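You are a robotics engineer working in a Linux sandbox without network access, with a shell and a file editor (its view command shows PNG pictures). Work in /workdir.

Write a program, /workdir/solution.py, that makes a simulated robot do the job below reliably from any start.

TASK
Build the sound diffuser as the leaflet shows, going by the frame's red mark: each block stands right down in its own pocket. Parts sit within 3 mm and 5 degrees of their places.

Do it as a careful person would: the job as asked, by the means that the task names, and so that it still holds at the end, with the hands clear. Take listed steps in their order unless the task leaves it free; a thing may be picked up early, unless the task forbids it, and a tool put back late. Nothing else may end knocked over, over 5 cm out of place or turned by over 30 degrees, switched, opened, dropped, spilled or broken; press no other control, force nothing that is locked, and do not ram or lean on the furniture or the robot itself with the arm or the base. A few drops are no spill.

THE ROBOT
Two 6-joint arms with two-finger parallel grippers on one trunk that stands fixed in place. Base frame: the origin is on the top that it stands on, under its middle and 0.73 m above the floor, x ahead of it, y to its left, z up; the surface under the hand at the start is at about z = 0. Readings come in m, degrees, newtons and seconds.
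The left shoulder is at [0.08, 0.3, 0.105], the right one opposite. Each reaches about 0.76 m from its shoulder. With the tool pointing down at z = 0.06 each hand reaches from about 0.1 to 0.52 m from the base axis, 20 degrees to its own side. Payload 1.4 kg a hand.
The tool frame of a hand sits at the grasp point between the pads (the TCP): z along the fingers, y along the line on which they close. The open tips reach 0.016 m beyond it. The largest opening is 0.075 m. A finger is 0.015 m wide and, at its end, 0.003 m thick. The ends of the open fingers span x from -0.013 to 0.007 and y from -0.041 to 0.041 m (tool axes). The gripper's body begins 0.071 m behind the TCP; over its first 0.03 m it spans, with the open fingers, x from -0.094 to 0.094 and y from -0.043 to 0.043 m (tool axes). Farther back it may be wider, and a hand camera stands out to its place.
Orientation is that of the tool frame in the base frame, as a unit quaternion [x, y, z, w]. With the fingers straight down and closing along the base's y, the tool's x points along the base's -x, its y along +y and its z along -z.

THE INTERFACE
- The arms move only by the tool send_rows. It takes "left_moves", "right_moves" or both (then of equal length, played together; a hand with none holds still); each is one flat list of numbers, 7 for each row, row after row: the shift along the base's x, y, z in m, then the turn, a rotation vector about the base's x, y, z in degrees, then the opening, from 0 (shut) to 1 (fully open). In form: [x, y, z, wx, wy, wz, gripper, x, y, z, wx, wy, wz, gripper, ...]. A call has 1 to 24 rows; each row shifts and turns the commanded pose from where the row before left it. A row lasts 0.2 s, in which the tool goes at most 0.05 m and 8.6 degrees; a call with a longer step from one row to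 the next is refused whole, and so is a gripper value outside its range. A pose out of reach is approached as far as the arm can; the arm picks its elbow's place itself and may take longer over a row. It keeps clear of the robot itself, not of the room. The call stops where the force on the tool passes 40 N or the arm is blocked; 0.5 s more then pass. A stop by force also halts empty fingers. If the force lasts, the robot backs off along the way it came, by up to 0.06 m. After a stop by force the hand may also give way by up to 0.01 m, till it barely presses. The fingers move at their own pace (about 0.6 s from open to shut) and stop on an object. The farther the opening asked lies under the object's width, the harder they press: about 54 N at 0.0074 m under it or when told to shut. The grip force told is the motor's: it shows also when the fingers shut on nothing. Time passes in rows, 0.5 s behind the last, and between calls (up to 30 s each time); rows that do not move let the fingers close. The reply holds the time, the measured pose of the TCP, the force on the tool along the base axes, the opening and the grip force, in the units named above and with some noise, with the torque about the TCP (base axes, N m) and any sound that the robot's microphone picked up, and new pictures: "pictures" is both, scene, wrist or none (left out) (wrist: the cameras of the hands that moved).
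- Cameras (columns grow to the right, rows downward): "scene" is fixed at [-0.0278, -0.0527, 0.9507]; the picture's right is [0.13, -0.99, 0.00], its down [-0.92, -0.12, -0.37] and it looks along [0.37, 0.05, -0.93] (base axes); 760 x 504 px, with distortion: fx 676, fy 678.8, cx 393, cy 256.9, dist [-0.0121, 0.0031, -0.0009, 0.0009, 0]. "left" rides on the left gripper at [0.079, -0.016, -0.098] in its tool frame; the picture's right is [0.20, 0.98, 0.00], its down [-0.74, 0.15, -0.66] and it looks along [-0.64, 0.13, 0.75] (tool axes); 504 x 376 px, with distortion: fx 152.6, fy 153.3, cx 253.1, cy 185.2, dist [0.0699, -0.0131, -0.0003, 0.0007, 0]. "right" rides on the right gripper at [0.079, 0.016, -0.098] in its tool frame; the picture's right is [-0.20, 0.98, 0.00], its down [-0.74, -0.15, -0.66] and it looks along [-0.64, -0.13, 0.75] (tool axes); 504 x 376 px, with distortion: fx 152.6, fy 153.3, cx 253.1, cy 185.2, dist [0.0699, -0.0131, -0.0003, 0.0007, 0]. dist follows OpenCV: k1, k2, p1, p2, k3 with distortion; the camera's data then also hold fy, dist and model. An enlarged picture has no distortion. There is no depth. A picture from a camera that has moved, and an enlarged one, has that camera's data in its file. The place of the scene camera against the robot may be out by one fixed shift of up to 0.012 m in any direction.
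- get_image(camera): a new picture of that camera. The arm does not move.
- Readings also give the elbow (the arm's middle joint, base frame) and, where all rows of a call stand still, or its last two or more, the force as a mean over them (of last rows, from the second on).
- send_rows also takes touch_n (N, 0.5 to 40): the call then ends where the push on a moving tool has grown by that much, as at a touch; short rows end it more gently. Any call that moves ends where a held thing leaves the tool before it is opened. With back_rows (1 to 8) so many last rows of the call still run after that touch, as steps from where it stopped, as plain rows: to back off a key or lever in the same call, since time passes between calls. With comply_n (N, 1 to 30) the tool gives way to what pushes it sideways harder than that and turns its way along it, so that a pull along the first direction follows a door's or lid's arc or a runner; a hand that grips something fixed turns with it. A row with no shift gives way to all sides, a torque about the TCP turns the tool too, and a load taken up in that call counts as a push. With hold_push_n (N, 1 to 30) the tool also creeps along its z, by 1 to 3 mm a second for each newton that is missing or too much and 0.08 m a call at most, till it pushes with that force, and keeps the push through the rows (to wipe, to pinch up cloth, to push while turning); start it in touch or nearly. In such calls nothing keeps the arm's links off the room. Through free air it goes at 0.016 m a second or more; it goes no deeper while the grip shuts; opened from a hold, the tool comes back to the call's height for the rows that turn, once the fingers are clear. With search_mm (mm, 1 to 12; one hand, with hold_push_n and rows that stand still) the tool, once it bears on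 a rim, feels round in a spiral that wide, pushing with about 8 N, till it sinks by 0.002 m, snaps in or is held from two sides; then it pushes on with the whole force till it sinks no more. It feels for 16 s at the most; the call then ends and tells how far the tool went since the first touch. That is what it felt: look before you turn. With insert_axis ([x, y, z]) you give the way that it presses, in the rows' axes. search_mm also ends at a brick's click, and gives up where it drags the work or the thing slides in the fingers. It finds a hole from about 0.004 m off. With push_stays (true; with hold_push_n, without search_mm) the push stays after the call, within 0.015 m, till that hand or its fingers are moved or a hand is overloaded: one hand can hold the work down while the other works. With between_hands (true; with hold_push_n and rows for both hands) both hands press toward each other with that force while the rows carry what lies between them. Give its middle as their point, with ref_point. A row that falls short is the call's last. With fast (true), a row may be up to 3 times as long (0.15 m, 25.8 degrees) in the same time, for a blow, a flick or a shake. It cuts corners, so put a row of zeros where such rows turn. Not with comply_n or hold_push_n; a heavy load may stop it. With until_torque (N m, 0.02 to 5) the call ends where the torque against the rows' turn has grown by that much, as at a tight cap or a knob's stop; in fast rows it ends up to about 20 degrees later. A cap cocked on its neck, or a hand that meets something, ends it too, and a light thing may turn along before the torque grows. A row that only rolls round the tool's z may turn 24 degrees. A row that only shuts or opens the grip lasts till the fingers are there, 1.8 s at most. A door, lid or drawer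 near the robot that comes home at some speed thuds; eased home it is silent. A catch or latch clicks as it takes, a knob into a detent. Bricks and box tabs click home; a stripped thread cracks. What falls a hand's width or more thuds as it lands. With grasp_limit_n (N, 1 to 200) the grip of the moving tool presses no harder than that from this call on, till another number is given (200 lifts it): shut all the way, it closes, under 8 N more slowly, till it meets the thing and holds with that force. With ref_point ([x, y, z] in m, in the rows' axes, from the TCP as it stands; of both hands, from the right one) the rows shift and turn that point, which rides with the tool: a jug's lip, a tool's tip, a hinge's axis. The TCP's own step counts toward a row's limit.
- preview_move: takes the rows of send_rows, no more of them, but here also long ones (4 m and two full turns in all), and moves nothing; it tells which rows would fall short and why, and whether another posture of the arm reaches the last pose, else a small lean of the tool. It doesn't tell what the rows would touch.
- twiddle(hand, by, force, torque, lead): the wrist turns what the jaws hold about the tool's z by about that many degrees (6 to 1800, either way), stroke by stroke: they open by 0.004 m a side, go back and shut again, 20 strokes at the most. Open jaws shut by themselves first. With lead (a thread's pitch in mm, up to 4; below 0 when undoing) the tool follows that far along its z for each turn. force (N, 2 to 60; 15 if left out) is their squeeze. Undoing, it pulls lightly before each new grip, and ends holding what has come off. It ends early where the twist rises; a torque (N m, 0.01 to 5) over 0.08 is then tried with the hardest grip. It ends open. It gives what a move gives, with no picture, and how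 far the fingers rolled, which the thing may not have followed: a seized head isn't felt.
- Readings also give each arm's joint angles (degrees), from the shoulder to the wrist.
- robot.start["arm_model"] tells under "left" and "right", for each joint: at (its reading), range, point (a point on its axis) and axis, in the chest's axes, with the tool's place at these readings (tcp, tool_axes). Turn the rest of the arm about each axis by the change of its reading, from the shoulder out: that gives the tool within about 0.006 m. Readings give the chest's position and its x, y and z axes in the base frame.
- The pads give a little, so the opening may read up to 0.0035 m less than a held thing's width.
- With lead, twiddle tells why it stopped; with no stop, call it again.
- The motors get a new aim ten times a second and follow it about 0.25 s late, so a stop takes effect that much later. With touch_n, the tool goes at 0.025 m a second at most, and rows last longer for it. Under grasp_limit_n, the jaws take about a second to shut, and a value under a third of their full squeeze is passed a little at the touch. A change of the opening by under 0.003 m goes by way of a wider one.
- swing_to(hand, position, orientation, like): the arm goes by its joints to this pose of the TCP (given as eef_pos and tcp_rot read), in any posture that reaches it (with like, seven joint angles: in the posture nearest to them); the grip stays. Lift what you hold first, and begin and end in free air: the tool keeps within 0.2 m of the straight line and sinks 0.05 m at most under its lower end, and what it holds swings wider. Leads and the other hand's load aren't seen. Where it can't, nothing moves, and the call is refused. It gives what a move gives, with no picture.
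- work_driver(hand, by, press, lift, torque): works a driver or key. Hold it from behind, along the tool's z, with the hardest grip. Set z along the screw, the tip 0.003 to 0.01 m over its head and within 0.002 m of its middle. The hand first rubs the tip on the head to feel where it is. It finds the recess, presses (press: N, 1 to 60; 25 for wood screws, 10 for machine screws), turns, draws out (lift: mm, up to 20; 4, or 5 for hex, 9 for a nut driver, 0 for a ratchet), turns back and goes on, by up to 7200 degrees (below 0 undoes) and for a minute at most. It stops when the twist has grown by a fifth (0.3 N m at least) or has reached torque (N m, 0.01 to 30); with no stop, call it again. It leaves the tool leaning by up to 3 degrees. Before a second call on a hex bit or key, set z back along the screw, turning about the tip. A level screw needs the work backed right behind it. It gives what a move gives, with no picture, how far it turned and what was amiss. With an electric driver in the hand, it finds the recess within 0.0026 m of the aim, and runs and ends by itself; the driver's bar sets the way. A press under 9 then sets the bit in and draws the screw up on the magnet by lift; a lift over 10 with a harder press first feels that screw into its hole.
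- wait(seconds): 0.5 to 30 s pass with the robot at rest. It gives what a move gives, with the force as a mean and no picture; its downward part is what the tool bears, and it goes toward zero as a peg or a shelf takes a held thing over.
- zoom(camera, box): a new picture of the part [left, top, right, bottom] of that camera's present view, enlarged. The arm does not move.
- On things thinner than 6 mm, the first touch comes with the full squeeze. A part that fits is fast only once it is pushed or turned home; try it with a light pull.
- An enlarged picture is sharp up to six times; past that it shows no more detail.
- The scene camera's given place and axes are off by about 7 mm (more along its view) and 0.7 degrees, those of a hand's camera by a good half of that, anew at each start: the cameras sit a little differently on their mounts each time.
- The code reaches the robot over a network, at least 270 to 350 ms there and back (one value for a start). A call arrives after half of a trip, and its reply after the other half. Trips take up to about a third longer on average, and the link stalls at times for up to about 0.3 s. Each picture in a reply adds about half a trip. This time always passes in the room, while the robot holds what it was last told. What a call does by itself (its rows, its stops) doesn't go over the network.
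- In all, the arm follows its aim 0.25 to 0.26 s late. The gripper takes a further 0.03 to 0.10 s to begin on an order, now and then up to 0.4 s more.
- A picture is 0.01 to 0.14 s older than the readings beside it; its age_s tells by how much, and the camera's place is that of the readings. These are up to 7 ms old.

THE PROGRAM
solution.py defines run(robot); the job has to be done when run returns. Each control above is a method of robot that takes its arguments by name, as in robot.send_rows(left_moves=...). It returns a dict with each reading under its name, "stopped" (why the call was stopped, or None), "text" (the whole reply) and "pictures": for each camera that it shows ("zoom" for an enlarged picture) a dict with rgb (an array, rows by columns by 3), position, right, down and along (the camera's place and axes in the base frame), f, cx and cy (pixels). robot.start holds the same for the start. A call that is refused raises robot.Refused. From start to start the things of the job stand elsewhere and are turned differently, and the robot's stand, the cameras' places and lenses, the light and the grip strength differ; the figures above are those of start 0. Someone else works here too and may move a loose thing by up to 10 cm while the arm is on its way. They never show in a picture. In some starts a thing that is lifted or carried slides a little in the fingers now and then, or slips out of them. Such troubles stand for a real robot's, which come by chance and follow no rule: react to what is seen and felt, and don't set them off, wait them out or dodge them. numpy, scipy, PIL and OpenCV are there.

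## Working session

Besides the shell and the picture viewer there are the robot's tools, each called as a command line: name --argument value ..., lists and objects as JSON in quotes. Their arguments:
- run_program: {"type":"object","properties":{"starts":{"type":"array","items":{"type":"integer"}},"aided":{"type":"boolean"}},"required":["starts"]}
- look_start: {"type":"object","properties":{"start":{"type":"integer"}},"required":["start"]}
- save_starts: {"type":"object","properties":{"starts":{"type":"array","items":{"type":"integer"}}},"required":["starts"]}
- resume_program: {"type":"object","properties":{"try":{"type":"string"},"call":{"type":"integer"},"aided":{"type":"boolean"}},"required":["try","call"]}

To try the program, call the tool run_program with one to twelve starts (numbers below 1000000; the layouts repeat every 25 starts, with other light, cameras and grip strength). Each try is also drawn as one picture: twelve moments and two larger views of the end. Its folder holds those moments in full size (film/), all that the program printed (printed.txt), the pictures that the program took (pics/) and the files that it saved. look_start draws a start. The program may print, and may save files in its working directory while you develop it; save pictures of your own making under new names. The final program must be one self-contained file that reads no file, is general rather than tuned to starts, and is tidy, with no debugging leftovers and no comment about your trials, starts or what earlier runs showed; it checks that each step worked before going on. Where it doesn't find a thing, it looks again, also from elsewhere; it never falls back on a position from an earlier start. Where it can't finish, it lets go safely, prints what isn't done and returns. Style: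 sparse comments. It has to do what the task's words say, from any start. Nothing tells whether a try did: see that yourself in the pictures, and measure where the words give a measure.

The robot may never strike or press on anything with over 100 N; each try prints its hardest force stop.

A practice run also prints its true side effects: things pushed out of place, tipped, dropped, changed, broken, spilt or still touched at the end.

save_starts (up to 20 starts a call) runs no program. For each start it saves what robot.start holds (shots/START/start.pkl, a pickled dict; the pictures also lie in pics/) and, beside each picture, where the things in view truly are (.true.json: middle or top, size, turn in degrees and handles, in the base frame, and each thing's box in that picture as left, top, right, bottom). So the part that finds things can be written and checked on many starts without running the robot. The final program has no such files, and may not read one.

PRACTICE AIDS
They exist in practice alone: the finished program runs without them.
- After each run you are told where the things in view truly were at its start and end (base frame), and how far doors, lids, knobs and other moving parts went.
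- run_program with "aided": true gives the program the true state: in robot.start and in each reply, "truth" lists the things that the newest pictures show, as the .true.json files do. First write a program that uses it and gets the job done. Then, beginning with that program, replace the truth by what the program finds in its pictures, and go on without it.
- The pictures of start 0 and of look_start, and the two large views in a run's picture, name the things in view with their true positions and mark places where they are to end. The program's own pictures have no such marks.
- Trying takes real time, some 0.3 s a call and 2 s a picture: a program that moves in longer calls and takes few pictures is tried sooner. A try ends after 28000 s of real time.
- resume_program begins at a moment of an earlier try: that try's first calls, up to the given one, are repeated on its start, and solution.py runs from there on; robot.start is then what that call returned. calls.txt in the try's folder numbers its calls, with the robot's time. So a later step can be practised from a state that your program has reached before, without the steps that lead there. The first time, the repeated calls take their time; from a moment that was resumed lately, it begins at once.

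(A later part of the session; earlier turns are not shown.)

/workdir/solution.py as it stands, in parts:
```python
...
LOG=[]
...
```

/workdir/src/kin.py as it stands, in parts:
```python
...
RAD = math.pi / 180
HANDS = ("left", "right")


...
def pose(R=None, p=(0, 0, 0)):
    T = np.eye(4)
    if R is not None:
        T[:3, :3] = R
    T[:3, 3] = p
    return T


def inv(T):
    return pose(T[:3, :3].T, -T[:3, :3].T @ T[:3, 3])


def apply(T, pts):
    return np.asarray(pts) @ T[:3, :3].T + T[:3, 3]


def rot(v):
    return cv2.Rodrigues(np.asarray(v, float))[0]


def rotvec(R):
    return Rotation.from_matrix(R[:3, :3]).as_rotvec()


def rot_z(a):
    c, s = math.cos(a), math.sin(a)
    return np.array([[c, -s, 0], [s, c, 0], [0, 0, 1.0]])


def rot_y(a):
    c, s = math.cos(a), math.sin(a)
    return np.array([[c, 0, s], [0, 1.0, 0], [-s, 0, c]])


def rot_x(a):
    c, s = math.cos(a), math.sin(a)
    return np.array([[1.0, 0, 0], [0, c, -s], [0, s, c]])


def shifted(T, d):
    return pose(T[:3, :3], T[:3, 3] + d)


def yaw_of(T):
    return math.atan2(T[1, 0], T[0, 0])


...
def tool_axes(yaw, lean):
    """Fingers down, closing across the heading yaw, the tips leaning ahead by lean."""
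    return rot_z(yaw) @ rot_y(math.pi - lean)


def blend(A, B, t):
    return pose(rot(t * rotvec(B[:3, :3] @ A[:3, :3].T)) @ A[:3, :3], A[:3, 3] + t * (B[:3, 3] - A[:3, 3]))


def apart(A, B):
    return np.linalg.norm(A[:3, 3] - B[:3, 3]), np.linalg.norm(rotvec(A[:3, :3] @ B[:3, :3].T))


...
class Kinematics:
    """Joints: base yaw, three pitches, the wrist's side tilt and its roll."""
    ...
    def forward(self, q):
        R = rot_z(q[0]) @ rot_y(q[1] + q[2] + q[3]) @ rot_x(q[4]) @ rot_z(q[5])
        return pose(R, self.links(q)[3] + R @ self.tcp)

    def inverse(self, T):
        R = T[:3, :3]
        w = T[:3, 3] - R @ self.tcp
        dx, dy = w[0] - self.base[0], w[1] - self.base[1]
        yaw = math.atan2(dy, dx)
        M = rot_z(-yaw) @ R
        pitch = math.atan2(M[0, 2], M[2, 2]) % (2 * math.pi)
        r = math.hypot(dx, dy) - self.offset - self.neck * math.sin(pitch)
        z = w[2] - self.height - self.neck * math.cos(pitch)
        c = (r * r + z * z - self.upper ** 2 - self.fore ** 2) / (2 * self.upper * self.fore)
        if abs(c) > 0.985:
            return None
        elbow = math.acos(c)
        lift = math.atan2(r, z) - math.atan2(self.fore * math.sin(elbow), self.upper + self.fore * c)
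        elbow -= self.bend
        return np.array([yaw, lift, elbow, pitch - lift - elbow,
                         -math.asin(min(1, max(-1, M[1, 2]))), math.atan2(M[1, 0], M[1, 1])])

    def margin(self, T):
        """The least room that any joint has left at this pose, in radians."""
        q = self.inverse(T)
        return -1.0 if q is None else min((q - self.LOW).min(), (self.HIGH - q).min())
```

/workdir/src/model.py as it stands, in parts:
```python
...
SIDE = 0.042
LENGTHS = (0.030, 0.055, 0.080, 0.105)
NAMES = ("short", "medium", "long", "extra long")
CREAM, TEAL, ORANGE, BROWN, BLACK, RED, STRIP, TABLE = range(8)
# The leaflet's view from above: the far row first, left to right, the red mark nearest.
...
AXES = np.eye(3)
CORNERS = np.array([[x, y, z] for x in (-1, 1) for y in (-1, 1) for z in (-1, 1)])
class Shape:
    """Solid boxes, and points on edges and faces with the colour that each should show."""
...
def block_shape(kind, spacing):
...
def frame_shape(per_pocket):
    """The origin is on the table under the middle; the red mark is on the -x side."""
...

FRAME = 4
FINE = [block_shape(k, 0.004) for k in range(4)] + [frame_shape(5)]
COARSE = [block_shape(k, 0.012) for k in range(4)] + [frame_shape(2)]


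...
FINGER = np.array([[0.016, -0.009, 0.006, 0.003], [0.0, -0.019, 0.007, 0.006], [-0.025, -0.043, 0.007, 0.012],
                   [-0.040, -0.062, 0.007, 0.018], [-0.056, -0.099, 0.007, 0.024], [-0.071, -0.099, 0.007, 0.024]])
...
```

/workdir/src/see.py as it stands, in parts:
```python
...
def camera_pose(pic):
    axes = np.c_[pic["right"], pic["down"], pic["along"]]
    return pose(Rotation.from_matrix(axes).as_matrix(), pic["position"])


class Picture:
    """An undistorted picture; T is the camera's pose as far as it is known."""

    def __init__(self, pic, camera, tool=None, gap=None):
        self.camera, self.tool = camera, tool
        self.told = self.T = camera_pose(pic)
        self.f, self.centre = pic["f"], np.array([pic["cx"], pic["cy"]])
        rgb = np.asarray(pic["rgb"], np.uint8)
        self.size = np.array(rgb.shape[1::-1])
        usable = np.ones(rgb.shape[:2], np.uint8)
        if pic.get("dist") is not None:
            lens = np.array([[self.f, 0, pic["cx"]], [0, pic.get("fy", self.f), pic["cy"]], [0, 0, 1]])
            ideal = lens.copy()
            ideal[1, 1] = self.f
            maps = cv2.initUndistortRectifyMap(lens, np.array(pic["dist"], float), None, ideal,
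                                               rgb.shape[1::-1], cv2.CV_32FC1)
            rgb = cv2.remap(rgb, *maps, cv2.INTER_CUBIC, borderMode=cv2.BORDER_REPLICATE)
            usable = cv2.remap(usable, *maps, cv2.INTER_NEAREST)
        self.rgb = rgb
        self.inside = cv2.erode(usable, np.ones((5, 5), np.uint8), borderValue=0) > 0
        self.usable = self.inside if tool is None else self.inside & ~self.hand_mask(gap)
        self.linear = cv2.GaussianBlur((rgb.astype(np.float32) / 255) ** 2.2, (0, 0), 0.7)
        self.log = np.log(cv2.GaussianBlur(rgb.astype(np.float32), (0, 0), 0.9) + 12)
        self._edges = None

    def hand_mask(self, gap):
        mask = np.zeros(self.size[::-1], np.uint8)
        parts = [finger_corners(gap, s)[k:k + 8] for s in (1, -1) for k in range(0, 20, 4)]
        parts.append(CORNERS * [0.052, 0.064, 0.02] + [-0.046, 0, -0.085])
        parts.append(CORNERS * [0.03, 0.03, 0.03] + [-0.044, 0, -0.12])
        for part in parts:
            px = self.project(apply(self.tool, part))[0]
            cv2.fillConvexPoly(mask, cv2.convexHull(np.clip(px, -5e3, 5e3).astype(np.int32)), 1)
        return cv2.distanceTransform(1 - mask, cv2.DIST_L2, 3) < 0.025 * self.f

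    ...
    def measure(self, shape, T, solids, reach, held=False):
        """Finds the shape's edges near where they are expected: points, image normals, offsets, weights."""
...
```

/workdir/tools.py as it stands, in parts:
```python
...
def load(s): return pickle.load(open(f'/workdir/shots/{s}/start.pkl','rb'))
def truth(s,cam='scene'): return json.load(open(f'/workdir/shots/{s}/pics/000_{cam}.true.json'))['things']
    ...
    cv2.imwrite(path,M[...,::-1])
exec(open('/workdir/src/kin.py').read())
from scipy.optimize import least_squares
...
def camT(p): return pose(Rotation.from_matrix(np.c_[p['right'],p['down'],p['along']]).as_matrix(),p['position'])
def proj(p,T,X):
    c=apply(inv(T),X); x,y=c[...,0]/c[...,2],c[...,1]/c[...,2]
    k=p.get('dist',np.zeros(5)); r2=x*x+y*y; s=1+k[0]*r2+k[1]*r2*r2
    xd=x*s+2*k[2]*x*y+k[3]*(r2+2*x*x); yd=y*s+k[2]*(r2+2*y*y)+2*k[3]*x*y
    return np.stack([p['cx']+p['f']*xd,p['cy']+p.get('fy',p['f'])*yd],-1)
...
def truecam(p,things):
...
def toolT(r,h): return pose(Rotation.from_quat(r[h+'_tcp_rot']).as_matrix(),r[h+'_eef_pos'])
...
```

View /workdir/tmp/a.png

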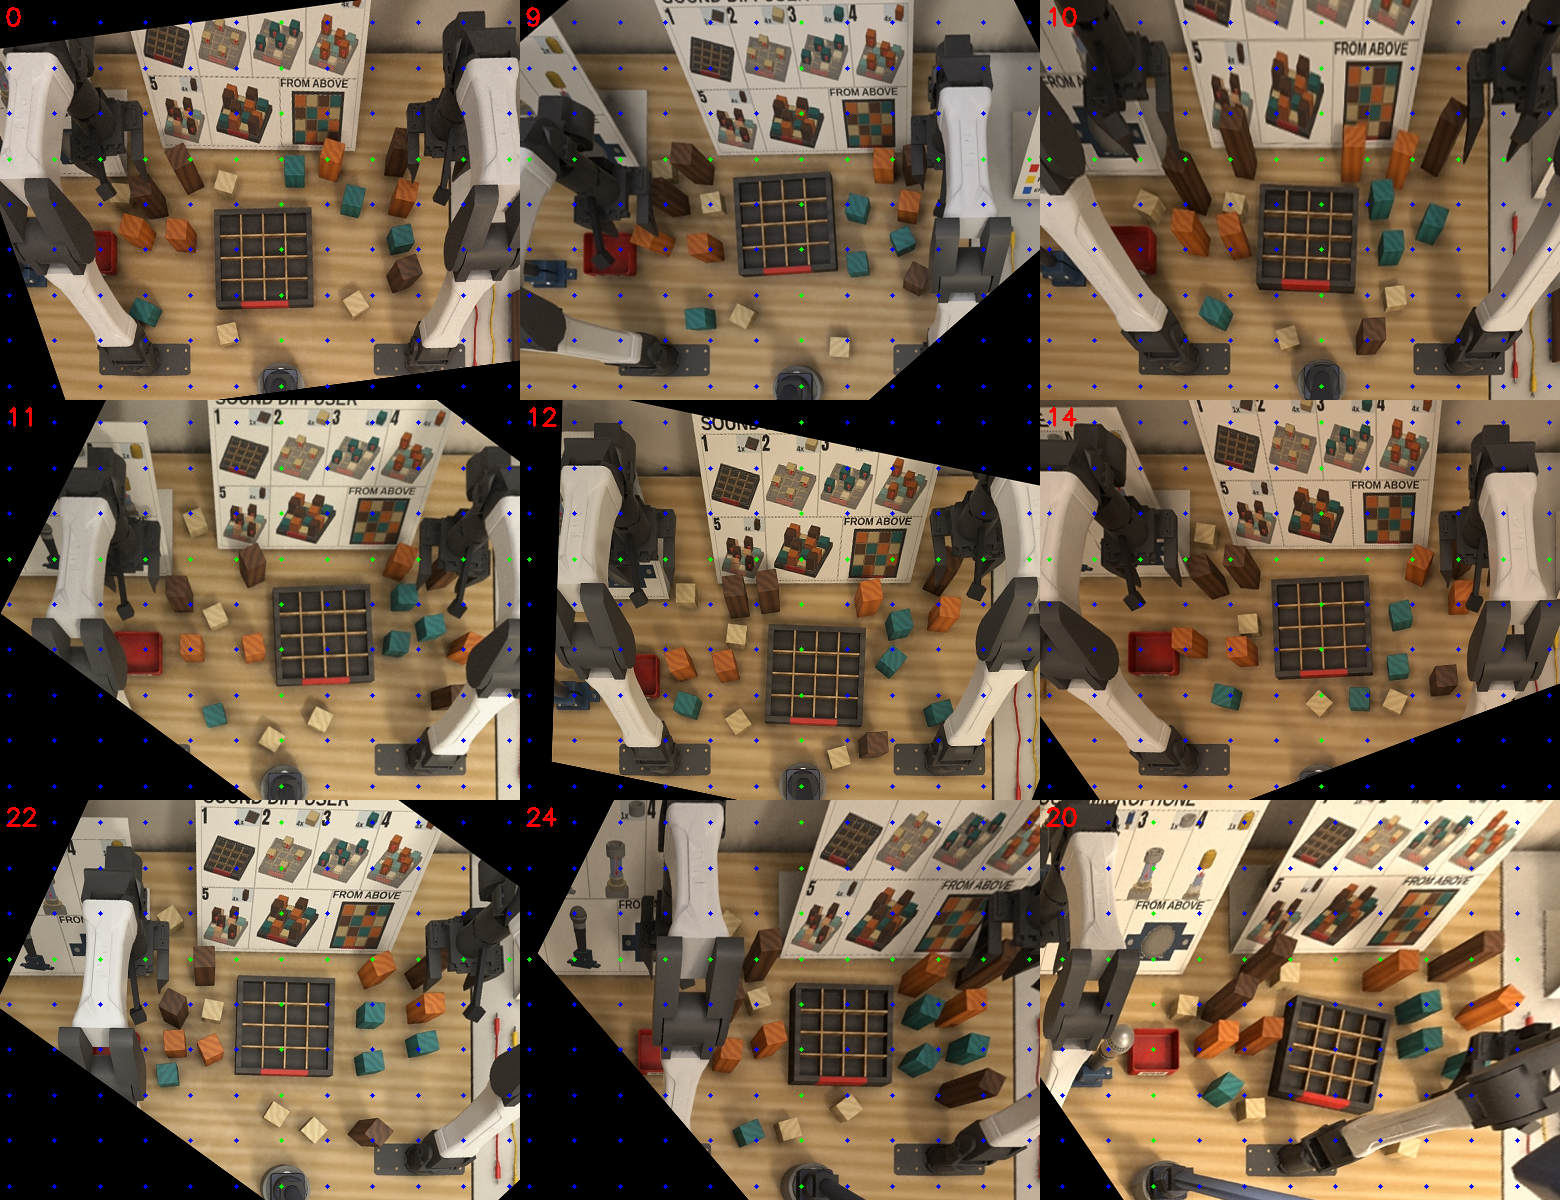

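```bash
cd /workdir; python3 -c "
from tools import *
def back(s,uv,z=0):
    d=load(s);p=d['pictures']['scene'];C=truecam(p,truth(s))[0]
    return least_squares(lambda x:proj(p,C,np.r_[x,z])-uv,[.4,0]).x
def leaf(s,c):
    d=load(s);p=d['pictures']['scene'];C=truecam(p,truth(s))[0]
    def res(x):
        X=np.array([[0,x[3]/2,0],[0,-x[3]/2,0],[x[4]*np.sin(x[5]),x[3]/2,x[4]*np.cos(x[5])],[x[4]*np.sin(x[5]),-x[3]/2,x[4]*np.cos(x[5])]])
        u=proj(p,C,apply(pose(rot_z(x[2]),[x[0],x[1],0]),X))
        return np.r_[np.concatenate([u[i]-c[i] for i in range(4) if c[i] is not None]),x[2]*30]
    r=least_squares(res,[.5,0,0,.42,.3,.5]);print(s,r.x[:2],r.x[2]/RAD,r.x[3:5],r.x[5]/RAD,np.abs(r.fun).max())
leaf(8,[(222,282),(379,137),(100,159),(310,5)])
leaf(14,[(321,196),(549,259),(342,20),(615,97)])
leaf(9,[(391,180),None,(452,29),(671,163)])
leaf(18,[(312,294),(455,200),(232,124),(400,64)])
leaf(1,[(136,498),(268,352),(34,384),(200,241)])
leaf(20,[(156,487),(307,331),(43,353),(233,207)])
leaf(20,[(515,150),(576,88),(464,40),(530,-8)])
# microphone head: two views of the same room
for s,uv in((1,(285,417)),(10,(96,212)),(18,(304,392)),(20,(319,407))):
    print(s,[ (z,back(s,uv,z).round(3)) for z in(.12,.15,.18)])
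for s,uv in((1,(292,467)),(10,(146,252)),(18,(318,478)),(20,(328,462))): print('foot',s,back(s,uv,.01))
"
```

```text
8 [ 0.5272 -0.0377] -3.330305616386735 [0.4205 0.2895] 34.213681442456306 2.20692352208124
14 [ 0.5241 -0.0243] 1.8997407702769924 [0.418  0.3017] 30.438330412622012 2.739338330243271
9 [ 0.4973 -0.0326] 1.4950950872870754 [0.4035 0.3182] 30.482829400669832 0.7828299571065445
18 [ 0.5275 -0.3534] -1.4041838185724427 [0.4252 0.3045] 29.52300235408595 1.748148952476697
1 [0.4659 0.4999] -1.3059995324586071 [0.4206 0.3079] 27.112436093237545 1.5394925186919863
20 [0.4602 0.1526] 0.3811889362023725 [0.4226 0.3098] 29.862842686622066 1.0487861202338422
20 [ 0.3924 -1.0801] -1.1803153713037768 [0.3847 0.3257] 36.07485266333343 1.354888163280009
1 [(0.12, array([0.267, 0.479])), (0.15, array([0.253, 0.495])), (0.18, array([0.238, 0.51 ]))]
10 [(0.12, array([0.271, 0.595])), (0.15, array([0.25 , 0.559])), (0.18, array([0.228, 0.523]))]
18 [(0.12, array([0.277, 0.122])), (0.15, array([0.253, 0.143])), (0.18, array([0.228, 0.164]))]
20 [(0.12, array([0.266, 0.13 ])), (0.15, array([0.252, 0.144])), (0.18, array([0.238, 0.158]))]
foot 1 [0.2409 0.5129]
foot 10 [0.2486 0.56  ]
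foot 18 [0.2488 0.1404]
foot 20 [0.2347 0.1588]
```

```bash
cd /workdir; python3 - <<'E'
s=open('src/model.py').read()
s=s.replace("CREAM, TEAL, ORANGE, BROWN, BLACK, RED, STRIP, TABLE = range(8)","CREAM, TEAL, ORANGE, BROWN, BLACK, RED, STRIP, PAPER, TABLE = range(9)")
s=s.replace('''FRAME = 4
FINE = [block_shape(k, 0.004) for k in range(4)] + [frame_shape(5)]
COARSE = [block_shape(k, 0.012) for k in range(4)] + [frame_shape(2)]
''','''def leaflet_shape():
    """An A3 sheet: x out of its back, z up its face from the middle of its lower edge."""
    x, y, z = AXES
    edges, faces = [], []
    sides = ((0 * z, y, 0.21, -z), (0.297 * z, y, 0.21, z),
             (0.21 * y + 0.1485 * z, z, 0.1485, y), (-0.21 * y + 0.1485 * z, z, 0.1485, -y))
    for line, (middle, along, half, out) in enumerate(sides):
        for t in np.linspace(-0.92, 0.92, 12):
            edges.append((middle + t * half * along, along, -x, out, PAPER, True, line))
            faces.append((middle + t * half * along - 0.012 * out, -x, PAPER))
    faces += [(t * y - 0.006 * z - 0.012 * x, z, TABLE) for t in np.linspace(-0.19, 0.19, 16)]
    return Shape([[[0, -0.21, 0], [0.15, 0.21, 0.297]]], edges, faces)


FRAME, LEAFLET = 4, 5
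LEAFLET_LEAN = 30 * RAD
FINE = [block_shape(k, 0.004) for k in range(4)] + [frame_shape(5), leaflet_shape()]
COARSE = [block_shape(k, 0.012) for k in range(4)] + [frame_shape(2), leaflet_shape()]
''')
s+='''

def hand_points(hand, gap):
    """Points on the hand's skin, each with a radius."""
    pts = []
    for z in (0.016, 0.01, 0.004, -0.003, -0.01, -0.018, -0.026, -0.034, -0.042, -0.049, -0.056, -0.07):
        x0, x1, thick = (np.interp(-z, -FINGER[:, 0], FINGER[:, k]) for k in (1, 2, 3))
        for x in np.linspace(x0, x1, 2 if z > -0.02 else 3 if z > -0.05 else 6):
            pts += [(x, s * (gap / 2 + y), z, 0) for s in (1, -1) for y in (0, thick)]
    pts += [(x, y, -0.083, 0.012) for x in (-0.086, -0.058, -0.031, -0.004) for y in (-0.033, 0, 0.033)]
    pts += [(-0.05, 0, -0.105, 0.042), (-0.044, 0, -0.145, 0.034)]
    y = -0.018 if hand == "left" else 0.018
    pts += [(0.089, y, -0.109, 0.018)] + [(0.089 - t, y * (1 - 7 * t), -0.109 - 0.13 * t, 0.008) for t in (0.03, 0.06)]
    return np.array(pts)


def block_points(kind):
    half = np.array([SIDE, SIDE, LENGTHS[kind]]) / 2
    return np.r_[COARSE[kind].at, CORNERS * half]


def box_distance(pts, T, box):
    """Signed distances of points from a box."""
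    d = np.abs((pts - T[:3, 3]) @ T[:3, :3] - (box[0] + box[1]) / 2) - (box[1] - box[0]) / 2
    return np.sqrt((np.maximum(d, 0) ** 2).sum(-1)) + np.minimum(d.max(-1), 0)
'''
open('src/model.py','w').write(s)
E
cat > t5.py <<'E'
from tools import *
OUT=pickle.load(open('tmp/cal.pkl','rb'))
for (run,s,h),o in OUT.items():
    d=load(s);K=Kinematics(d['arm_model'][h],d['chest position'])
    Es=np.array([inv(M)@C0 for M,C0,C,f,n,B in o]);Em=pose(Rotation.from_matrix(Es[:,:3,:3]).mean().as_matrix(),Es[:,:3,3].mean(0));print(h,Em[:3].round(4).tolist())
    for mode in('both','tool','cam'):
      D=[(K.inverse(M if mode!='cam' else C0@inv(Em)),inv(M)@C0 if mode=='both' else Em,C,M) for M,C0,C,f,n,B in o]
      def res(x):
        o=[]
        for q,E,C,M in D:
            T=K.forward(q+np.r_[0,x[:5]])@E@pose(rot(x[5:8]),x[8:11])
            b=np.r_[K.base,0];T=pose(rot(x[11:14]),x[14:17]+b)@pose(None,-b)@T
            o+=[*(rotvec(C[:3,:3]@T[:3,:3].T)/RAD*5),*((C[:3,3]-T[:3,3])*1000)]
        return np.r_[o,x[:5]/.05,x[5:8]/.008,x[8:11]/.005,x[11:]/.02]
      S=least_squares(res,np.zeros(17));x=S.x;R=S.fun[:-17].reshape(-1,6)
      print('  ',mode,'dq',(x[:5]/RAD).round(1),'eye',(x[5:8]/RAD).round(1),(x[8:11]*1000).round(1),'base',(x[11:14]/RAD).round(1),(x[14:]*1000).round(1),'rms deg',(R[:,:3].std(0)/5).round(2),'mm',R[:,3:].std(0).round(2))
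E
python3 t5.py
```

```text
left [[0.2021, -0.7383, -0.6435, 0.0787], [0.9794, 0.1525, 0.1327, -0.0162], [0.0001, -0.657, 0.7539, -0.0964]]
   both dq [-0.1 -0.8  0.6  1.2  0.1] eye [-0.4 -0.1 -0.1] [-0.4  2.2 10.7] base [ 0.8 -0.3  0.2] [-1.7  3.2 -3.4] rms deg [0.15 0.14 0.16] mm [0.66 0.72 0.55]
   tool dq [-0.  -1.   0.7  1.2  0. ] eye [-0.3 -0.1 -0.1] [-0.4  3.2  9.7] base [ 0.7 -0.4  0.2] [-1.1  2.8 -5.6] rms deg [0.15 0.14 0.18] mm [0.68 0.7  0.6 ]
   cam dq [-0.1 -0.8  0.6  1.2  0.1] eye [-0.4 -0.1 -0.1] [-0.4  2.2 10.7] base [ 0.8 -0.3  0.2] [-1.7  3.2 -3.4] rms deg [0.15 0.14 0.16] mm [0.66 0.72 0.55]
right [[-0.2031, -0.7387, -0.6427, 0.0785], [0.9792, -0.1528, -0.1338, 0.016], [0.0006, -0.6565, 0.7543, -0.0984]]
   both dq [-0.3  0.1 -0.3  3.  -0.6] eye [-0.5 -0.  -0. ] [-0.3  3.6 -0.3] base [-0.3 -0.3  0.9] [-0.9  3.1 -3. ] rms deg [0.15 0.16 0.09] mm [0.8  0.55 0.72]
   tool dq [-0.4  0.2 -0.3  3.  -0.6] eye [-0.5  0.  -0. ] [ 0.   3.3 -0.1] base [-0.4 -0.4  0.9] [ 0.3  2.2 -2.4] rms deg [0.16 0.18 0.1 ] mm [0.79 0.58 0.73]
   cam dq [-0.3  0.1 -0.3  3.  -0.6] eye [-0.5 -0.  -0. ] [-0.3  3.6 -0.3] base [-0.3 -0.3  0.9] [-0.9  3.1 -3. ] rms deg [0.15 0.16 0.09] mm [0.8  0.55 0.72]
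left [[0.2026, -0.7386, -0.643, 0.0787], [0.9793, 0.1525, 0.1334, -0.0164], [-0.0005, -0.6567, 0.7542, -0.0969]]
   both dq [ 0.1 -0.2 -3.2 -1.   2.8] eye [0.  0.1 0.2] [-1.6  1.2  2.3] base [ 0.8 -0.6 -0.8] [-12.3   1.3   0.8] rms deg [0.24 0.19 0.15] mm [1.03 0.67 0.9 ]
   tool dq [ 0.2 -0.2 -3.2 -1.   2.7] eye [0.  0.1 0.2] [-1.5  1.8  1.7] base [ 0.8 -0.7 -0.8] [-12.4   1.2  -0.2] rms deg [0.23 0.18 0.16] mm [0.98 0.73 0.91]
   cam dq [ 0.1 -0.1 -3.2 -1.   2.7] eye [0.  0.1 0.2] [-1.6  1.2  2.3] base [ 0.8 -0.6 -0.8] [-12.3   1.3   0.8] rms deg [0.24 0.19 0.15] mm [1.03 0.68 0.9 ]
right [[-0.2027, -0.7382, -0.6434, 0.0788], [0.9792, -0.153, -0.1329, 0.0162], [-0.0003, -0.657, 0.7539, -0.0986]]
   both dq [ 0.3 -0.1  3.4  0.6 -1.1] eye [0.3 0.1 0.1] [-3.4 -0.8 -2.4] base [-0.7 -0.9 -0.1] [15.   2.6 -5.7] rms deg [0.15 0.1  0.11] mm [0.61 0.78 0.6 ]
   tool dq [ 0.3 -0.2  3.4  0.6 -1.1] eye [0.3 0.1 0.1] [-3.3 -1.  -1.9] base [-0.7 -1.  -0.1] [14.7  2.2 -5.7] rms deg [0.16 0.11 0.12] mm [0.67 0.81 0.6 ]
   cam dq [ 0.3 -0.1  3.4  0.6 -1.1] eye [0.3 0.1 0.1] [-3.4 -0.8 -2.4] base [-0.7 -0.9 -0.1] [15.   2.5 -5.7] rms deg [0.15 0.1  0.11] mm [0.61 0.79 0.6 ]
```

```bash
cd /workdir; python3 - <<'E'
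s=open('src/kin.py').read()
s=s.replace('''def yaw_of(T):''','''def nudged(T, x, about=None):
    """T turned by x[:3] about its own origin, or the given point, and shifted by x[3:]."""
    about = T[:3, 3] if about is None else about
    R = rot(x[:3])
    return pose(R @ T[:3, :3], R @ (T[:3, 3] - about) + about + x[3:])


def yaw_of(T):''')
s=s.replace('''    return Rotation.from_matrix(R[:3, :3]).as_rotvec()
''','''    v = np.array([R[2, 1] - R[1, 2], R[0, 2] - R[2, 0], R[1, 0] - R[0, 1]]) / 2
    sine, cosine = np.linalg.norm(v), (R[0, 0] + R[1, 1] + R[2, 2] - 1) / 2
    if cosine < -0.9:
        return Rotation.from_matrix(R[:3, :3]).as_rotvec()
    return v * math.atan2(sine, cosine) / max(sine, 1e-15)
''')
s=s.replace("if abs(c) > 0.985:","if abs(c) > 1:")
open('src/kin.py','w').write(s)
E
cat > src/world.py <<'E'


# ---------------------------------------------------------------- what is known

def spread(degrees, mm):
    return np.r_[np.broadcast_to(degrees, 3) * RAD, np.broadcast_to(mm, 3) / 1000]


SLACK = spread(0.25, 0.9)


class Thing:
    """T is the pose in the axes of the parent: the room, a hand's name or the frame."""

    def __init__(self, kind, index):
        self.kind, self.index = kind, index
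        self.T, self.parent, self.pocket = np.eye(4), None, None
        self.known = False
        self.doubt = 0


class World:
    """A Kalman filter over the arms' and cameras' errors and the poses of all things."""

    def __init__(self, start):
        self.kin = {h: Kinematics(start["arm_model"][h], np.array(start["chest position"])) for h in HANDS}
        self.reading = {h: read_pose(start, h) for h in HANDS}
        self.eye = {h: inv(self.reading[h]) @ camera_pose(start["pictures"][h]) for h in HANDS}
        self.size = 0
        self.joints, self.base, self.mount, self.slack = ({h: self.claim(n) for h in HANDS} for n in (5, 6, 6, 6))
        self.mount["scene"] = self.claim(6)
        self.frame = Thing(FRAME, self.claim(6))
        self.blocks = [Thing(kind, self.claim(6)) for kind in range(4) for _ in range(4)]
        self.leaflets = []
        self.x, self.P = np.zeros(self.size), np.zeros((self.size, self.size))
        self.distrust_arms()

    def claim(self, n):
        self.size += n
        return np.arange(self.size - n, self.size)

    def restart(self, index, sigma):
        self.P[index], self.P[:, index] = 0, 0
        self.P[index, index] = np.square(sigma)

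    def loosen(self, thing, sigma):
        self.P[thing.index, thing.index] += np.square(sigma)

    def distrust_arms(self):
        self.restart(self.mount["scene"], spread(0.8, 10))
        for h in HANDS:
            self.restart(self.joints[h], np.array([0.5, 0.7, 2.5, 2.5, 2.2]) * RAD)
            self.restart(self.base[h], spread(0.8, [9, 7, 6]))
            self.restart(self.mount[h], spread(0.45, [3, 3, 5]))

    def set(self, thing, T, sigma, parent=None):
        thing.T, thing.parent, thing.known, thing.doubt = T, parent, True, 0
        self.x[thing.index] = 0
        self.restart(thing.index, sigma)

    def things(self):
        return [t for t in [self.frame] + self.blocks if t.known]

    def foot(self, hand):
        return np.r_[self.kin[hand].base, 0]

    def tool_at(self, hand, q):
        """The true pose of the tool at these motor angles."""
        T = self.kin[hand].forward(q + np.r_[0, self.x[self.joints[hand]]])
        return nudged(T, self.x[self.base[hand]], self.foot(hand))

    def angles(self, hand, T, room=2 * RAD):
        """The motor angles that bring the tool to T, or None."""
        kin = self.kin[hand]
        q = kin.inverse(inv(nudged(np.eye(4), self.x[self.base[hand]], self.foot(hand))) @ T)
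        if q is None:
            return None
        q[1:] -= self.x[self.joints[hand]]
        return q if kin.room(q) >= room else None

    def tool(self, hand, reading=None):
        q = self.kin[hand].inverse(self.reading[hand] if reading is None else reading)
        return nudged(self.tool_at(hand, q), self.x[self.slack[hand]])

    def mounted(self, hand):
        return self.eye[hand] @ nudged(np.eye(4), self.x[self.mount[hand]])

    def camera(self, pic):
        if pic.camera == "scene":
            return nudged(pic.told, self.x[self.mount["scene"]])
        return self.tool(pic.camera, pic.reading) @ self.mounted(pic.camera)

    def local(self, thing):
        return nudged(thing.T, self.x[thing.index])

    def pose(self, thing):
        if thing.parent is None:
            return self.local(thing)
        return (self.tool(thing.parent) if thing.parent in HANDS else self.pose(thing.parent)) @ self.local(thing)

    def depends(self, item):
        """The entries of the state that a hand, the scene camera or a thing hangs on."""
        if item is None:
            return np.zeros(0, int)
        if item in HANDS:
            return np.r_[self.joints[item], self.base[item], self.slack[item], self.mount[item]]
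        return self.mount[item] if item == "scene" else np.r_[item.index, self.depends(item.parent)]

    def twists(self, where, index):
        """How the pose where() turns and shifts with each entry of the state."""
        back, out = inv(where()), np.zeros((6, self.size))
        for i in index:
            self.x[i] += 1e-6
            D = where() @ back
            self.x[i] -= 1e-6
            out[:, i] = np.r_[D[2, 1], D[0, 2], D[1, 0], D[:3, 3]] / 1e-6
        return out

    def against_camera(self, pic, things):
        camera = self.twists(lambda: self.camera(pic), self.depends(pic.camera))
        return {t: self.twists(lambda: self.pose(t), self.depends(t)) - camera for t in things}

    def solids(self, without=()):
        return [(FINE[t.kind].boxes, self.pose(t)) for t in self.things() if t not in without]

    def begin(self, pic):
        """Forgets the play of the joints at the last posture and aims the picture."""
        if pic.camera in HANDS:
            self.x[self.slack[pic.camera]] = 0
            self.restart(self.slack[pic.camera], SLACK)
        pic.T = self.camera(pic)

    def settle(self, pic, thing, rounds=5, count=400):
        """Searches the whole doubt about the thing's pose in this picture for the best match."""
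        A = self.against_camera(pic, [thing])[thing]
        T = self.pose(thing)
        A[3:] += np.cross(A[:3].T, T[:3, 3]).T
        S = A @ self.P @ A.T + np.eye(6) * 1e-10
        root = np.linalg.cholesky(S)
        z = np.r_[np.zeros((1, 6)), RANDOM.normal(size=(count, 6)) * 1.3]
        for k in range(rounds):
            score = pic.match(thing.kind, nudge_all(T, z @ root.T), 2 if k < 2 else 1)[0] - 0.002 * (z * z).sum(1)
            best = z[np.argsort(-score)[:8]]
            z = np.r_[best, np.repeat(best, 20, 0) + RANDOM.normal(size=(160, 6)) * 0.5 * 0.65 ** k]
        return self.P @ A.T @ np.linalg.solve(S, root @ best[0])

    def adjust(self, pic, things, first=None, reaches=(3, 3, 2, 1.5, 1.5)):
        """Fits the state to the picture's edges. Tells for each thing how well it fits and how much of it shows."""
        prior = self.x.copy()
        if first is not None:
            self.x += first
        pic.T = self.camera(pic)
        things = [t for t in things if pic.may_show(self.pose(t), FINE[t.kind].radius)]
        links, report, P = self.against_camera(pic, things), {}, self.P
        for k, reach in enumerate(reaches):
            H, g, solids = np.zeros_like(self.P), np.zeros(self.size), self.solids()
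            for t in things:
                m = pic.measure(t.kind, self.pose(t), solids, reach, t.parent == pic.camera)
                if m is None:
                    continue
                report[t] = (agreement(m), m["shown"])
                if k >= 2 and report[t][0] < 0.4:
                    continue
                rows = np.c_[np.cross(m["at"], m["pull"]), m["pull"]]
                w = m["weight"] / (1 + (m["offset"] / (0.4 * reach)) ** 2) ** 1.5
                w /= 0.5 ** 2 * np.maximum(1, np.bincount(m["line"], m["weight"])[m["line"]] / 3)
                H += links[t].T @ (rows.T * w @ rows) @ links[t]
                g += links[t].T @ (rows.T @ (w * m["offset"]))
            P = np.linalg.solve(np.eye(self.size) + self.P @ H, self.P)
            self.x = prior + P @ (g + H @ (self.x - prior))
            pic.T = self.camera(pic)
        self.P = (P + P.T) / 2
        return report


def read_pose(reply, hand):
    return pose(Rotation.from_quat(reply[hand + "_tcp_rot"]).as_matrix(), reply[hand + "_eef_pos"])
E
cat > src/plan.py <<'E'


# ---------------------------------------------------------------- planning

TRAVEL = 0.02
PARK = {"left": np.array([15, -15, 85, 80, 0, 0]) * RAD, "right": np.array([-15, -15, 85, 80, 0, 0]) * RAD}


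class Planner:
    """Collision checks and paths for one arm, with the things as they are now known."""

    def __init__(self, world, hand, gap, load=None, without=(), unknown=()):
        self.world, self.hand, self.kin = world, hand, world.kin[hand]
        self.points = hand_points(hand, gap)
        self.hand_count = len(self.points)
        if load is not None:
            pts = apply(load[1], block_points(load[0]))
            self.points = np.r_[self.points, np.c_[pts, np.zeros(len(pts))]]
        self.boxes = list(unknown) + [(np.eye(4), np.array([[-0.1, -0.045, 0], [0.045, 0.045, 0.7]]))]
        self.boxes += [(T, FINE[LEAFLET].boxes[0]) for T in world.leaflets]
        for h in HANDS:
            self.boxes.append((pose(None, world.foot(h)), np.array([[-0.036, -0.036, 0], [0.036, 0.036, 0.07]])))
        for t in world.things():
            if t not in without and t.parent not in HANDS:
                boxes = FINE[t.kind].boxes
                self.boxes.append((world.pose(t), np.array([boxes[:, 0].min(0), boxes[:, 1].max(0)])))
        other = HANDS[hand == "left"]
        q = world.kin[other].inverse(world.reading[other])
        skin = hand_points(other, OPENING)[::9]
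        self.other = np.r_[arm_balls(world.kin[other], q),
                           np.c_[apply(world.tool(other), skin[:, :3]), np.full(len(skin), 0.04)],
                           [[*apply(world.tool(other), [0.089, 0, -0.109]), 0.04]]]

    def clearance(self, qs, hand_only=False):
        """The least distance from anything, for each set of angles."""
        points = self.points[:self.hand_count] if hand_only else self.points
        tools = np.array([self.world.tool_at(self.hand, q) for q in qs])
        pts = points[:, :3] @ tools[:, :3, :3].transpose(0, 2, 1) + tools[:, None, :3, 3]
        balls = np.array([arm_balls(self.kin, q) for q in qs])
        own = np.linalg.norm(pts[:, ::2, None] - balls[:, None, :5, :3], axis=3) - balls[:, None, :5, 3]
        least = np.minimum((own.min(2) - points[::2, 3]).min(1), (pts[..., 2] - points[:, 3]).min(1))
        pts = np.concatenate([pts, balls[:, 2:, :3]], 1)
        radius = np.r_[points[:, 3], balls[0, 2:, 3]]
        for T, box in self.boxes:
            near = np.flatnonzero((box_distance(pts[:, ::8], T, box).min(1) < 0.1) | (box[1, 2] > 0.15))
            if len(near):
                least[near] = np.minimum(least[near], (box_distance(pts[near], T, box) - radius).min(1))
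        few = np.r_[0:len(points):7, self.hand_count - 5:self.hand_count, len(points):len(radius)]
        other = np.linalg.norm(pts[:, few, None] - self.other[:, :3], axis=3) - self.other[:, 3]
        return np.minimum(least, (other.min(2) - radius[few]).min(1) - 0.01)

    def climb(self, q, top):
        """Straight up to the height top, the fingers swinging outward where the wrist needs it."""
        path, T = [q], self.world.tool_at(self.hand, q)
        while T[2, 3] < top - 1e-4:
            T = shifted(T, [0, 0, min(0.01, top - T[2, 3])])
            axis = np.array([math.sin(path[-1][0]), -math.cos(path[-1][0]), 0])
            for swing in np.arange(0, 9) * RAD:
                S = nudged(T, np.r_[swing * axis, 0, 0, 0])
                q = self.world.angles(self.hand, S, min(2 * RAD, self.kin.room(path[0])))
                if q is not None:
                    break
            if q is None:
                break
            path.append(q)
            T = S
        return path

    def line(self, a, b):
        n = int(np.abs((b - a) * [0.5, 0.5, 0.45, 0.3, 0.25, 0.15]).sum() / 0.015) + 1
        return [a + (b - a) * k / n for k in range(n + 1)]

    def column(self, q, top):
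        """The part of the climb from q that is no tighter than q itself, and the clearance along it."""
        path = self.climb(q, top)
        room = self.clearance(path)
        tight = np.flatnonzero(room < min(room[0], 0.008) - 0.003)
        n = tight[0] if len(tight) else len(path)
        return path[:n], room[:n]

    def route(self, a, b, margin=TRAVEL):
        """A list of legs from a to b: up, across and down, as low as is clear. None if there is none."""
        height = [self.world.tool_at(self.hand, q)[2, 3] for q in (a, b)]
        columns = [self.column(q, max(height) + 0.18) for q in (a, b)]
        exits = []
        for path, room in columns:
            clear = np.flatnonzero(room >= margin)
            exits.append(clear[::3] if len(clear) else [room.argmax()])
        pairs = sorted(((i, j) for i in exits[0] for j in exits[1]),
                       key=lambda p: p[0] + p[1] + 0.5 * abs(height[0] - height[1] + 0.01 * (p[0] - p[1])) / 0.01)
        (up, up_room), (down, down_room) = columns

        def clear(path, i, j):
            need = min(margin, up_room[i], down_room[j]) - 0.002
            return self.clearance(path[1::4] or path).min() >= need and self.clearance(path).min() >= need

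        for i, j in pairs:
            across = self.line(up[i], down[j])
            if clear(across, i, j):
                return [up[:i + 1], across, down[j::-1]]
        for k in range(150):
            i, j = pairs[RANDOM.integers(len(pairs))]
            via = (up[i] + down[j]) / 2 + RANDOM.normal(size=6) * [0.2, 0.3, 0.3, 0.3, 0.25, 0.5]
            via[1] -= 0.25
            if self.kin.room(via) > 2 * RAD and self.clearance([via])[0] >= margin:
                across = self.line(up[i], via) + self.line(via, down[j])[1:]
                if clear(across, i, j):
                    return [up[:i + 1], across, down[j::-1]]
        return None

    def viewpoints(self, target, earlier, distance=0.36):
        """Angles from which the hand's camera looks steeply down on the target, the most telling first."""
        eye, found = self.world.mounted(self.hand), []
        sight = eye[:3, :3] @ [0, -0.38, 0.925]
        for yaw in np.arange(-165, 180, 15) * RAD:
            for lean in np.arange(-30, 46, 15) * RAD:
                for tilt in np.arange(-30, 31, 15) * RAD:
                    R = tool_axes(yaw, lean) @ rot_x(tilt)
                    ray = R @ sight
                    for d in (distance, 0.8 * distance, 0.6 * distance):
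                        place = target - d * ray
                        q = self.world.angles(self.hand, pose(R, place - R @ eye[:3, 3]), 4 * RAD)
                        if q is not None:
                            fresh = min([np.linalg.norm(place - C[:3, 3]) + 0.05 * apart(C, pose(R @ eye[:3, :3]))[1]
                                         for C in earlier] + [0.2])
                            found.append((-ray[2] + 0.8 * d / distance + 3 * fresh, q))
        for _, q in sorted(found, key=lambda f: -f[0])[:400]:
            if self.clearance([q])[0] >= TRAVEL:
                yield q


def arm_balls(kin, q):
    """Spheres along the upper arm (the first five), the forearm and the wrist."""
    shoulder, elbow, end, wrist = kin.links(q)
    ahead = np.cross([-math.sin(q[0]), math.cos(q[0]), 0], end - wrist) / kin.neck
    t = np.linspace(0, 1, 5)[:, None]
    centres = np.r_[shoulder + t * (elbow - shoulder), elbow + t[1:] * (end - elbow), [wrist, wrist + 0.06 * ahead]]
    return np.c_[centres, [0.04] * 4 + [0.05] + [0.04] * 6]
E
cat > src/move.py <<'E'


# ---------------------------------------------------------------- the robot

class Trouble(Exception):
    """A step did not work out; the work goes on from a fresh look."""


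class Arms:
    """Sends moves and keeps the readings."""

    def __init__(self, robot, world):
        self.robot, self.world = robot, world
        self.aim = dict(world.reading)
        self.grip = {h: 1.0 for h in HANDS}
        self.reply = robot.start

    def note(self, reply):
        self.reply = reply
        for h in HANDS:
            self.world.reading[h] = read_pose(reply, h)

    def gap(self, hand):
        return self.reply[hand + "_finger_gap"]

    def q(self, hand):
        return self.world.kin[hand].inverse(self.world.reading[hand])

    def send(self, hand, poses, **options):
        """Runs through the motor poses, a row each. Returns why it stopped early, or None."""
        for k in range(0, len(poses), 24):
            rows, last = [], self.aim[hand]
            for T in poses[k:k + 24]:
                rows += [*(T[:3, 3] - last[:3, 3]), *(rotvec(T[:3, :3] @ last[:3, :3].T) / RAD), self.grip[hand]]
                last = T
            self.note(self.robot.send_rows(**{hand + "_moves": [float(v) for v in rows]}, **options))
            why = self.reply["stopped"] or ("out of reach" if "out of reach" in self.reply["text"] else None)
            self.aim[hand] = self.world.reading[hand] if why else last
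            if why:
                return why
        return None

    def follow(self, hand, legs, step=0.04):
        """Goes along the legs of a route, with a short rest at each corner."""
        kin, poses = self.world.kin[hand], [self.aim[hand]]
        for leg in legs:
            if len(leg) > 1:
                poses += thin([poses[-1]] + [kin.forward(q) for q in leg[1:]], step)
                poses.append(poses[-1])
        why = self.send(hand, poses[1:])
        if why:
            raise Trouble(why)
        self.aim[hand] = blend(self.aim[hand], self.world.reading[hand], 0.2)

    def set_gap(self, hand, gap, **options):
        self.grip[hand] = min(1.0, gap / OPENING)
        return self.send(hand, [self.aim[hand]] * 2, **options)

    def picture(self, camera, box=None):
        if box is None:
            pic = self.robot.get_image(camera=camera)["pictures"][camera]
        else:
            pic = self.robot.zoom(camera=camera, box=[int(v) for v in box])["pictures"]["zoom"]
        return self.wrap(pic, camera)

    def wrap(self, pic, camera):
        if camera == "scene":
            return Picture(pic, camera)
        return Picture(pic, camera, self.world.reading[camera], inv(self.world.mounted(camera)), self.gap(camera))


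def thin(poses, step):
    """As few rows as keep close to the poses and within a row's limits."""
    dense = poses[:1]
    for T in poses[1:]:
        shift, turn = apart(dense[-1], T)
        n = int(max(shift / step, turn / (7.5 * RAD))) + 1
        dense += [blend(dense[-1], T, (k + 1) / n) for k in range(n)]
    rows, i = [], 0
    while i < len(dense) - 1:
        j = i + 1
        while j < len(dense) - 1:
            shift, turn = apart(dense[i], dense[j + 1])
            bow = apart(blend(dense[i], dense[j + 1], 0.5), blend(dense[(i + j + 1) // 2], dense[(i + j + 2) // 2], 0.5))
            if shift > step or turn > 7.5 * RAD or bow[0] > 0.003 or bow[1] > 1 * RAD:
                break
            j += 1
        rows.append(dense[j])
        i = j
    return rows
E
python3 - <<'E'
s=open('/workdir/src/kin.py').read()
s=s[:s.index("    def margin(self, T):")]+'''    def room(self, q):
        """The least room that any joint has left; the elbow is kept from straightening."""
        return min((q - self.LOW).min(), (self.HIGH - q).min(), q[2] + self.bend - 12 * RAD)
'''
s=s.replace('HANDS = ("left", "right")','HANDS = ("left", "right")\nRANDOM = np.random.default_rng(0)')
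s=s.replace('''def yaw_of(T):''','''def nudge_all(T, xs):
    out = np.tile(T, (len(xs), 1, 1))
    out[:, :3, :3] = Rotation.from_rotvec(xs[:, :3]).as_matrix() @ T[:3, :3]
    out[:, :3, 3] += xs[:, 3:]
    return out


def yaw_of(T):''')
open('/workdir/src/kin.py','w').write(s)
s=open('/workdir/src/see.py').read()
s=s.replace('''    def __init__(self, pic, camera, tool=None, gap=None):
        self.camera, self.tool = camera, tool
''','''    def __init__(self, pic, camera, reading=None, tool=None, gap=None):
        self.camera, self.reading = camera, reading
''').replace("self.inside & ~self.hand_mask(gap)","self.inside & ~self.hand_mask(self.T @ tool, gap)").replace("def hand_mask(self, gap):","def hand_mask(self, tool, gap):").replace("apply(self.tool, part)","apply(tool, part)")
open('/workdir/src/see.py','w').write(s)
E
cat > src/p4.py <<'E'

import pickle
def run(robot):
    w=World(robot.start); a=Arms(robot,w); LOG=[]; truth={}
    def note():
        for t in a.reply.get('truth') or []: truth[tuple(t['centre'])]=t
    note()
    unknown=[(np.eye(4),np.array([[.12,-1,0],[1,1,.18]])),(pose(rot_y(LEAFLET_LEAN),[.39,0,0]),np.array([[0,-1,0],[.3,1,.31]]))]
    for h in HANDS:
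        pl=Planner(w,h,OPENING); up=pl.climb(a.q(h),.2)
        a.follow(h,[up,pl.line(up[-1],PARK[h])]); print(h,w.tool(h)[:3,3])
    fr=[t for t in truth.values() if 'frame' in t['name']][0]['centre']
    for h,sg in(('left',1),('right',-1)):
        pl=Planner(w,h,OPENING,unknown=unknown); earlier=[]
        for tg in ([.3,sg*.12,0],[.36,sg*.2,0],[.44,fr[1]+sg*.2,0],[.18,fr[1]+sg*.15,0],[fr[0],fr[1],0]):
            for q in pl.viewpoints(np.array(tg),earlier):
                legs=pl.route(a.q(h),q)
                if legs: break
            else: print('no view',h,tg); continue
            a.follow(h,legs)
            r=robot.zoom(camera=h,box=[60,0,444,286]); earlier.append(camera_pose(r['pictures']['zoom']))
            for t in r.get('truth') or []: truth[tuple(t['centre'])]=t
            print(h,tg,np.round(q/RAD),np.round(earlier[-1][:3,3],2))
            LOG.append((h,r['pictures']['zoom'],w.reading[h],a.gap(h)))
        a.follow(h,pl.route(a.q(h),PARK[h]))
    r=robot.get_image(camera='scene'); LOG.append(('scene',r['pictures']['scene'],None,None))
    for t in r.get('truth') or []: truth[tuple(t['centre'])]=t
    pickle.dump((robot.start,LOG,list(truth.values())),open('log.pkl','wb'))
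E
cat src/{kin,model,see,world,plan,move,p4}.py > solution.py
cat > fake.py <<'E'
# dry run without physics: perfect tracking, start pictures
from tools import *
import copy
class Fake:
    class Refused(Exception): pass
    def __init__(s,n): s.start=load(n); s.start['truth']=truth(n); s.r=copy.deepcopy(s.start); s.n=0; s.rows=0
    def send_rows(s,**kw):
        s.n+=1;s.r=dict(s.r)
        for h in HANDS:
            if h+'_moves' in kw:
                T=toolT(s.r,h)
                for r in np.reshape(kw[h+'_moves'],(-1,7)):
                    assert np.linalg.norm(r[:3])<=.05 and np.linalg.norm(r[3:6])<=8.6,r
                    T=nudged(T,np.r_[r[3:6]*RAD,r[:3]]);s.rows+=1
                s.r[h+'_eef_pos']=list(T[:3,3]);s.r[h+'_tcp_rot']=list(Rotation.from_matrix(T[:3,:3]).as_quat())
        return s.r
    def get_image(s,camera,box=None):
        p=dict(s.start['pictures'][camera])
        if camera in HANDS:
            C=toolT(s.r,camera)@inv(toolT(s.start,camera))@camT(p);p.update(position=C[:3,3],right=C[:3,0],down=C[:3,1],along=C[:3,2])
        return {'pictures':{camera:p,'zoom':p}}
    zoom=get_image
E
cd tmp; time PYTHONPATH=.. python3 -c "
from fake import *
import solution
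for s in (0,20):
    f=Fake(s);solution.run(f);print(f.n,f.rows)
"
```

```text
Traceback (most recent call last):
  File "<string>", line 2, in <module>
    from fake import *
  File "/workdir/fake.py", line 2, in <module>
    from tools import *
  File "/workdir/tools.py", line 1, in <module>
    import pickle, json, numpy as np, cv2
ModuleNotFoundError: No module named 'cv2'

real	0m0.151s
user	0m0.179s
sys	0m0.015s
```

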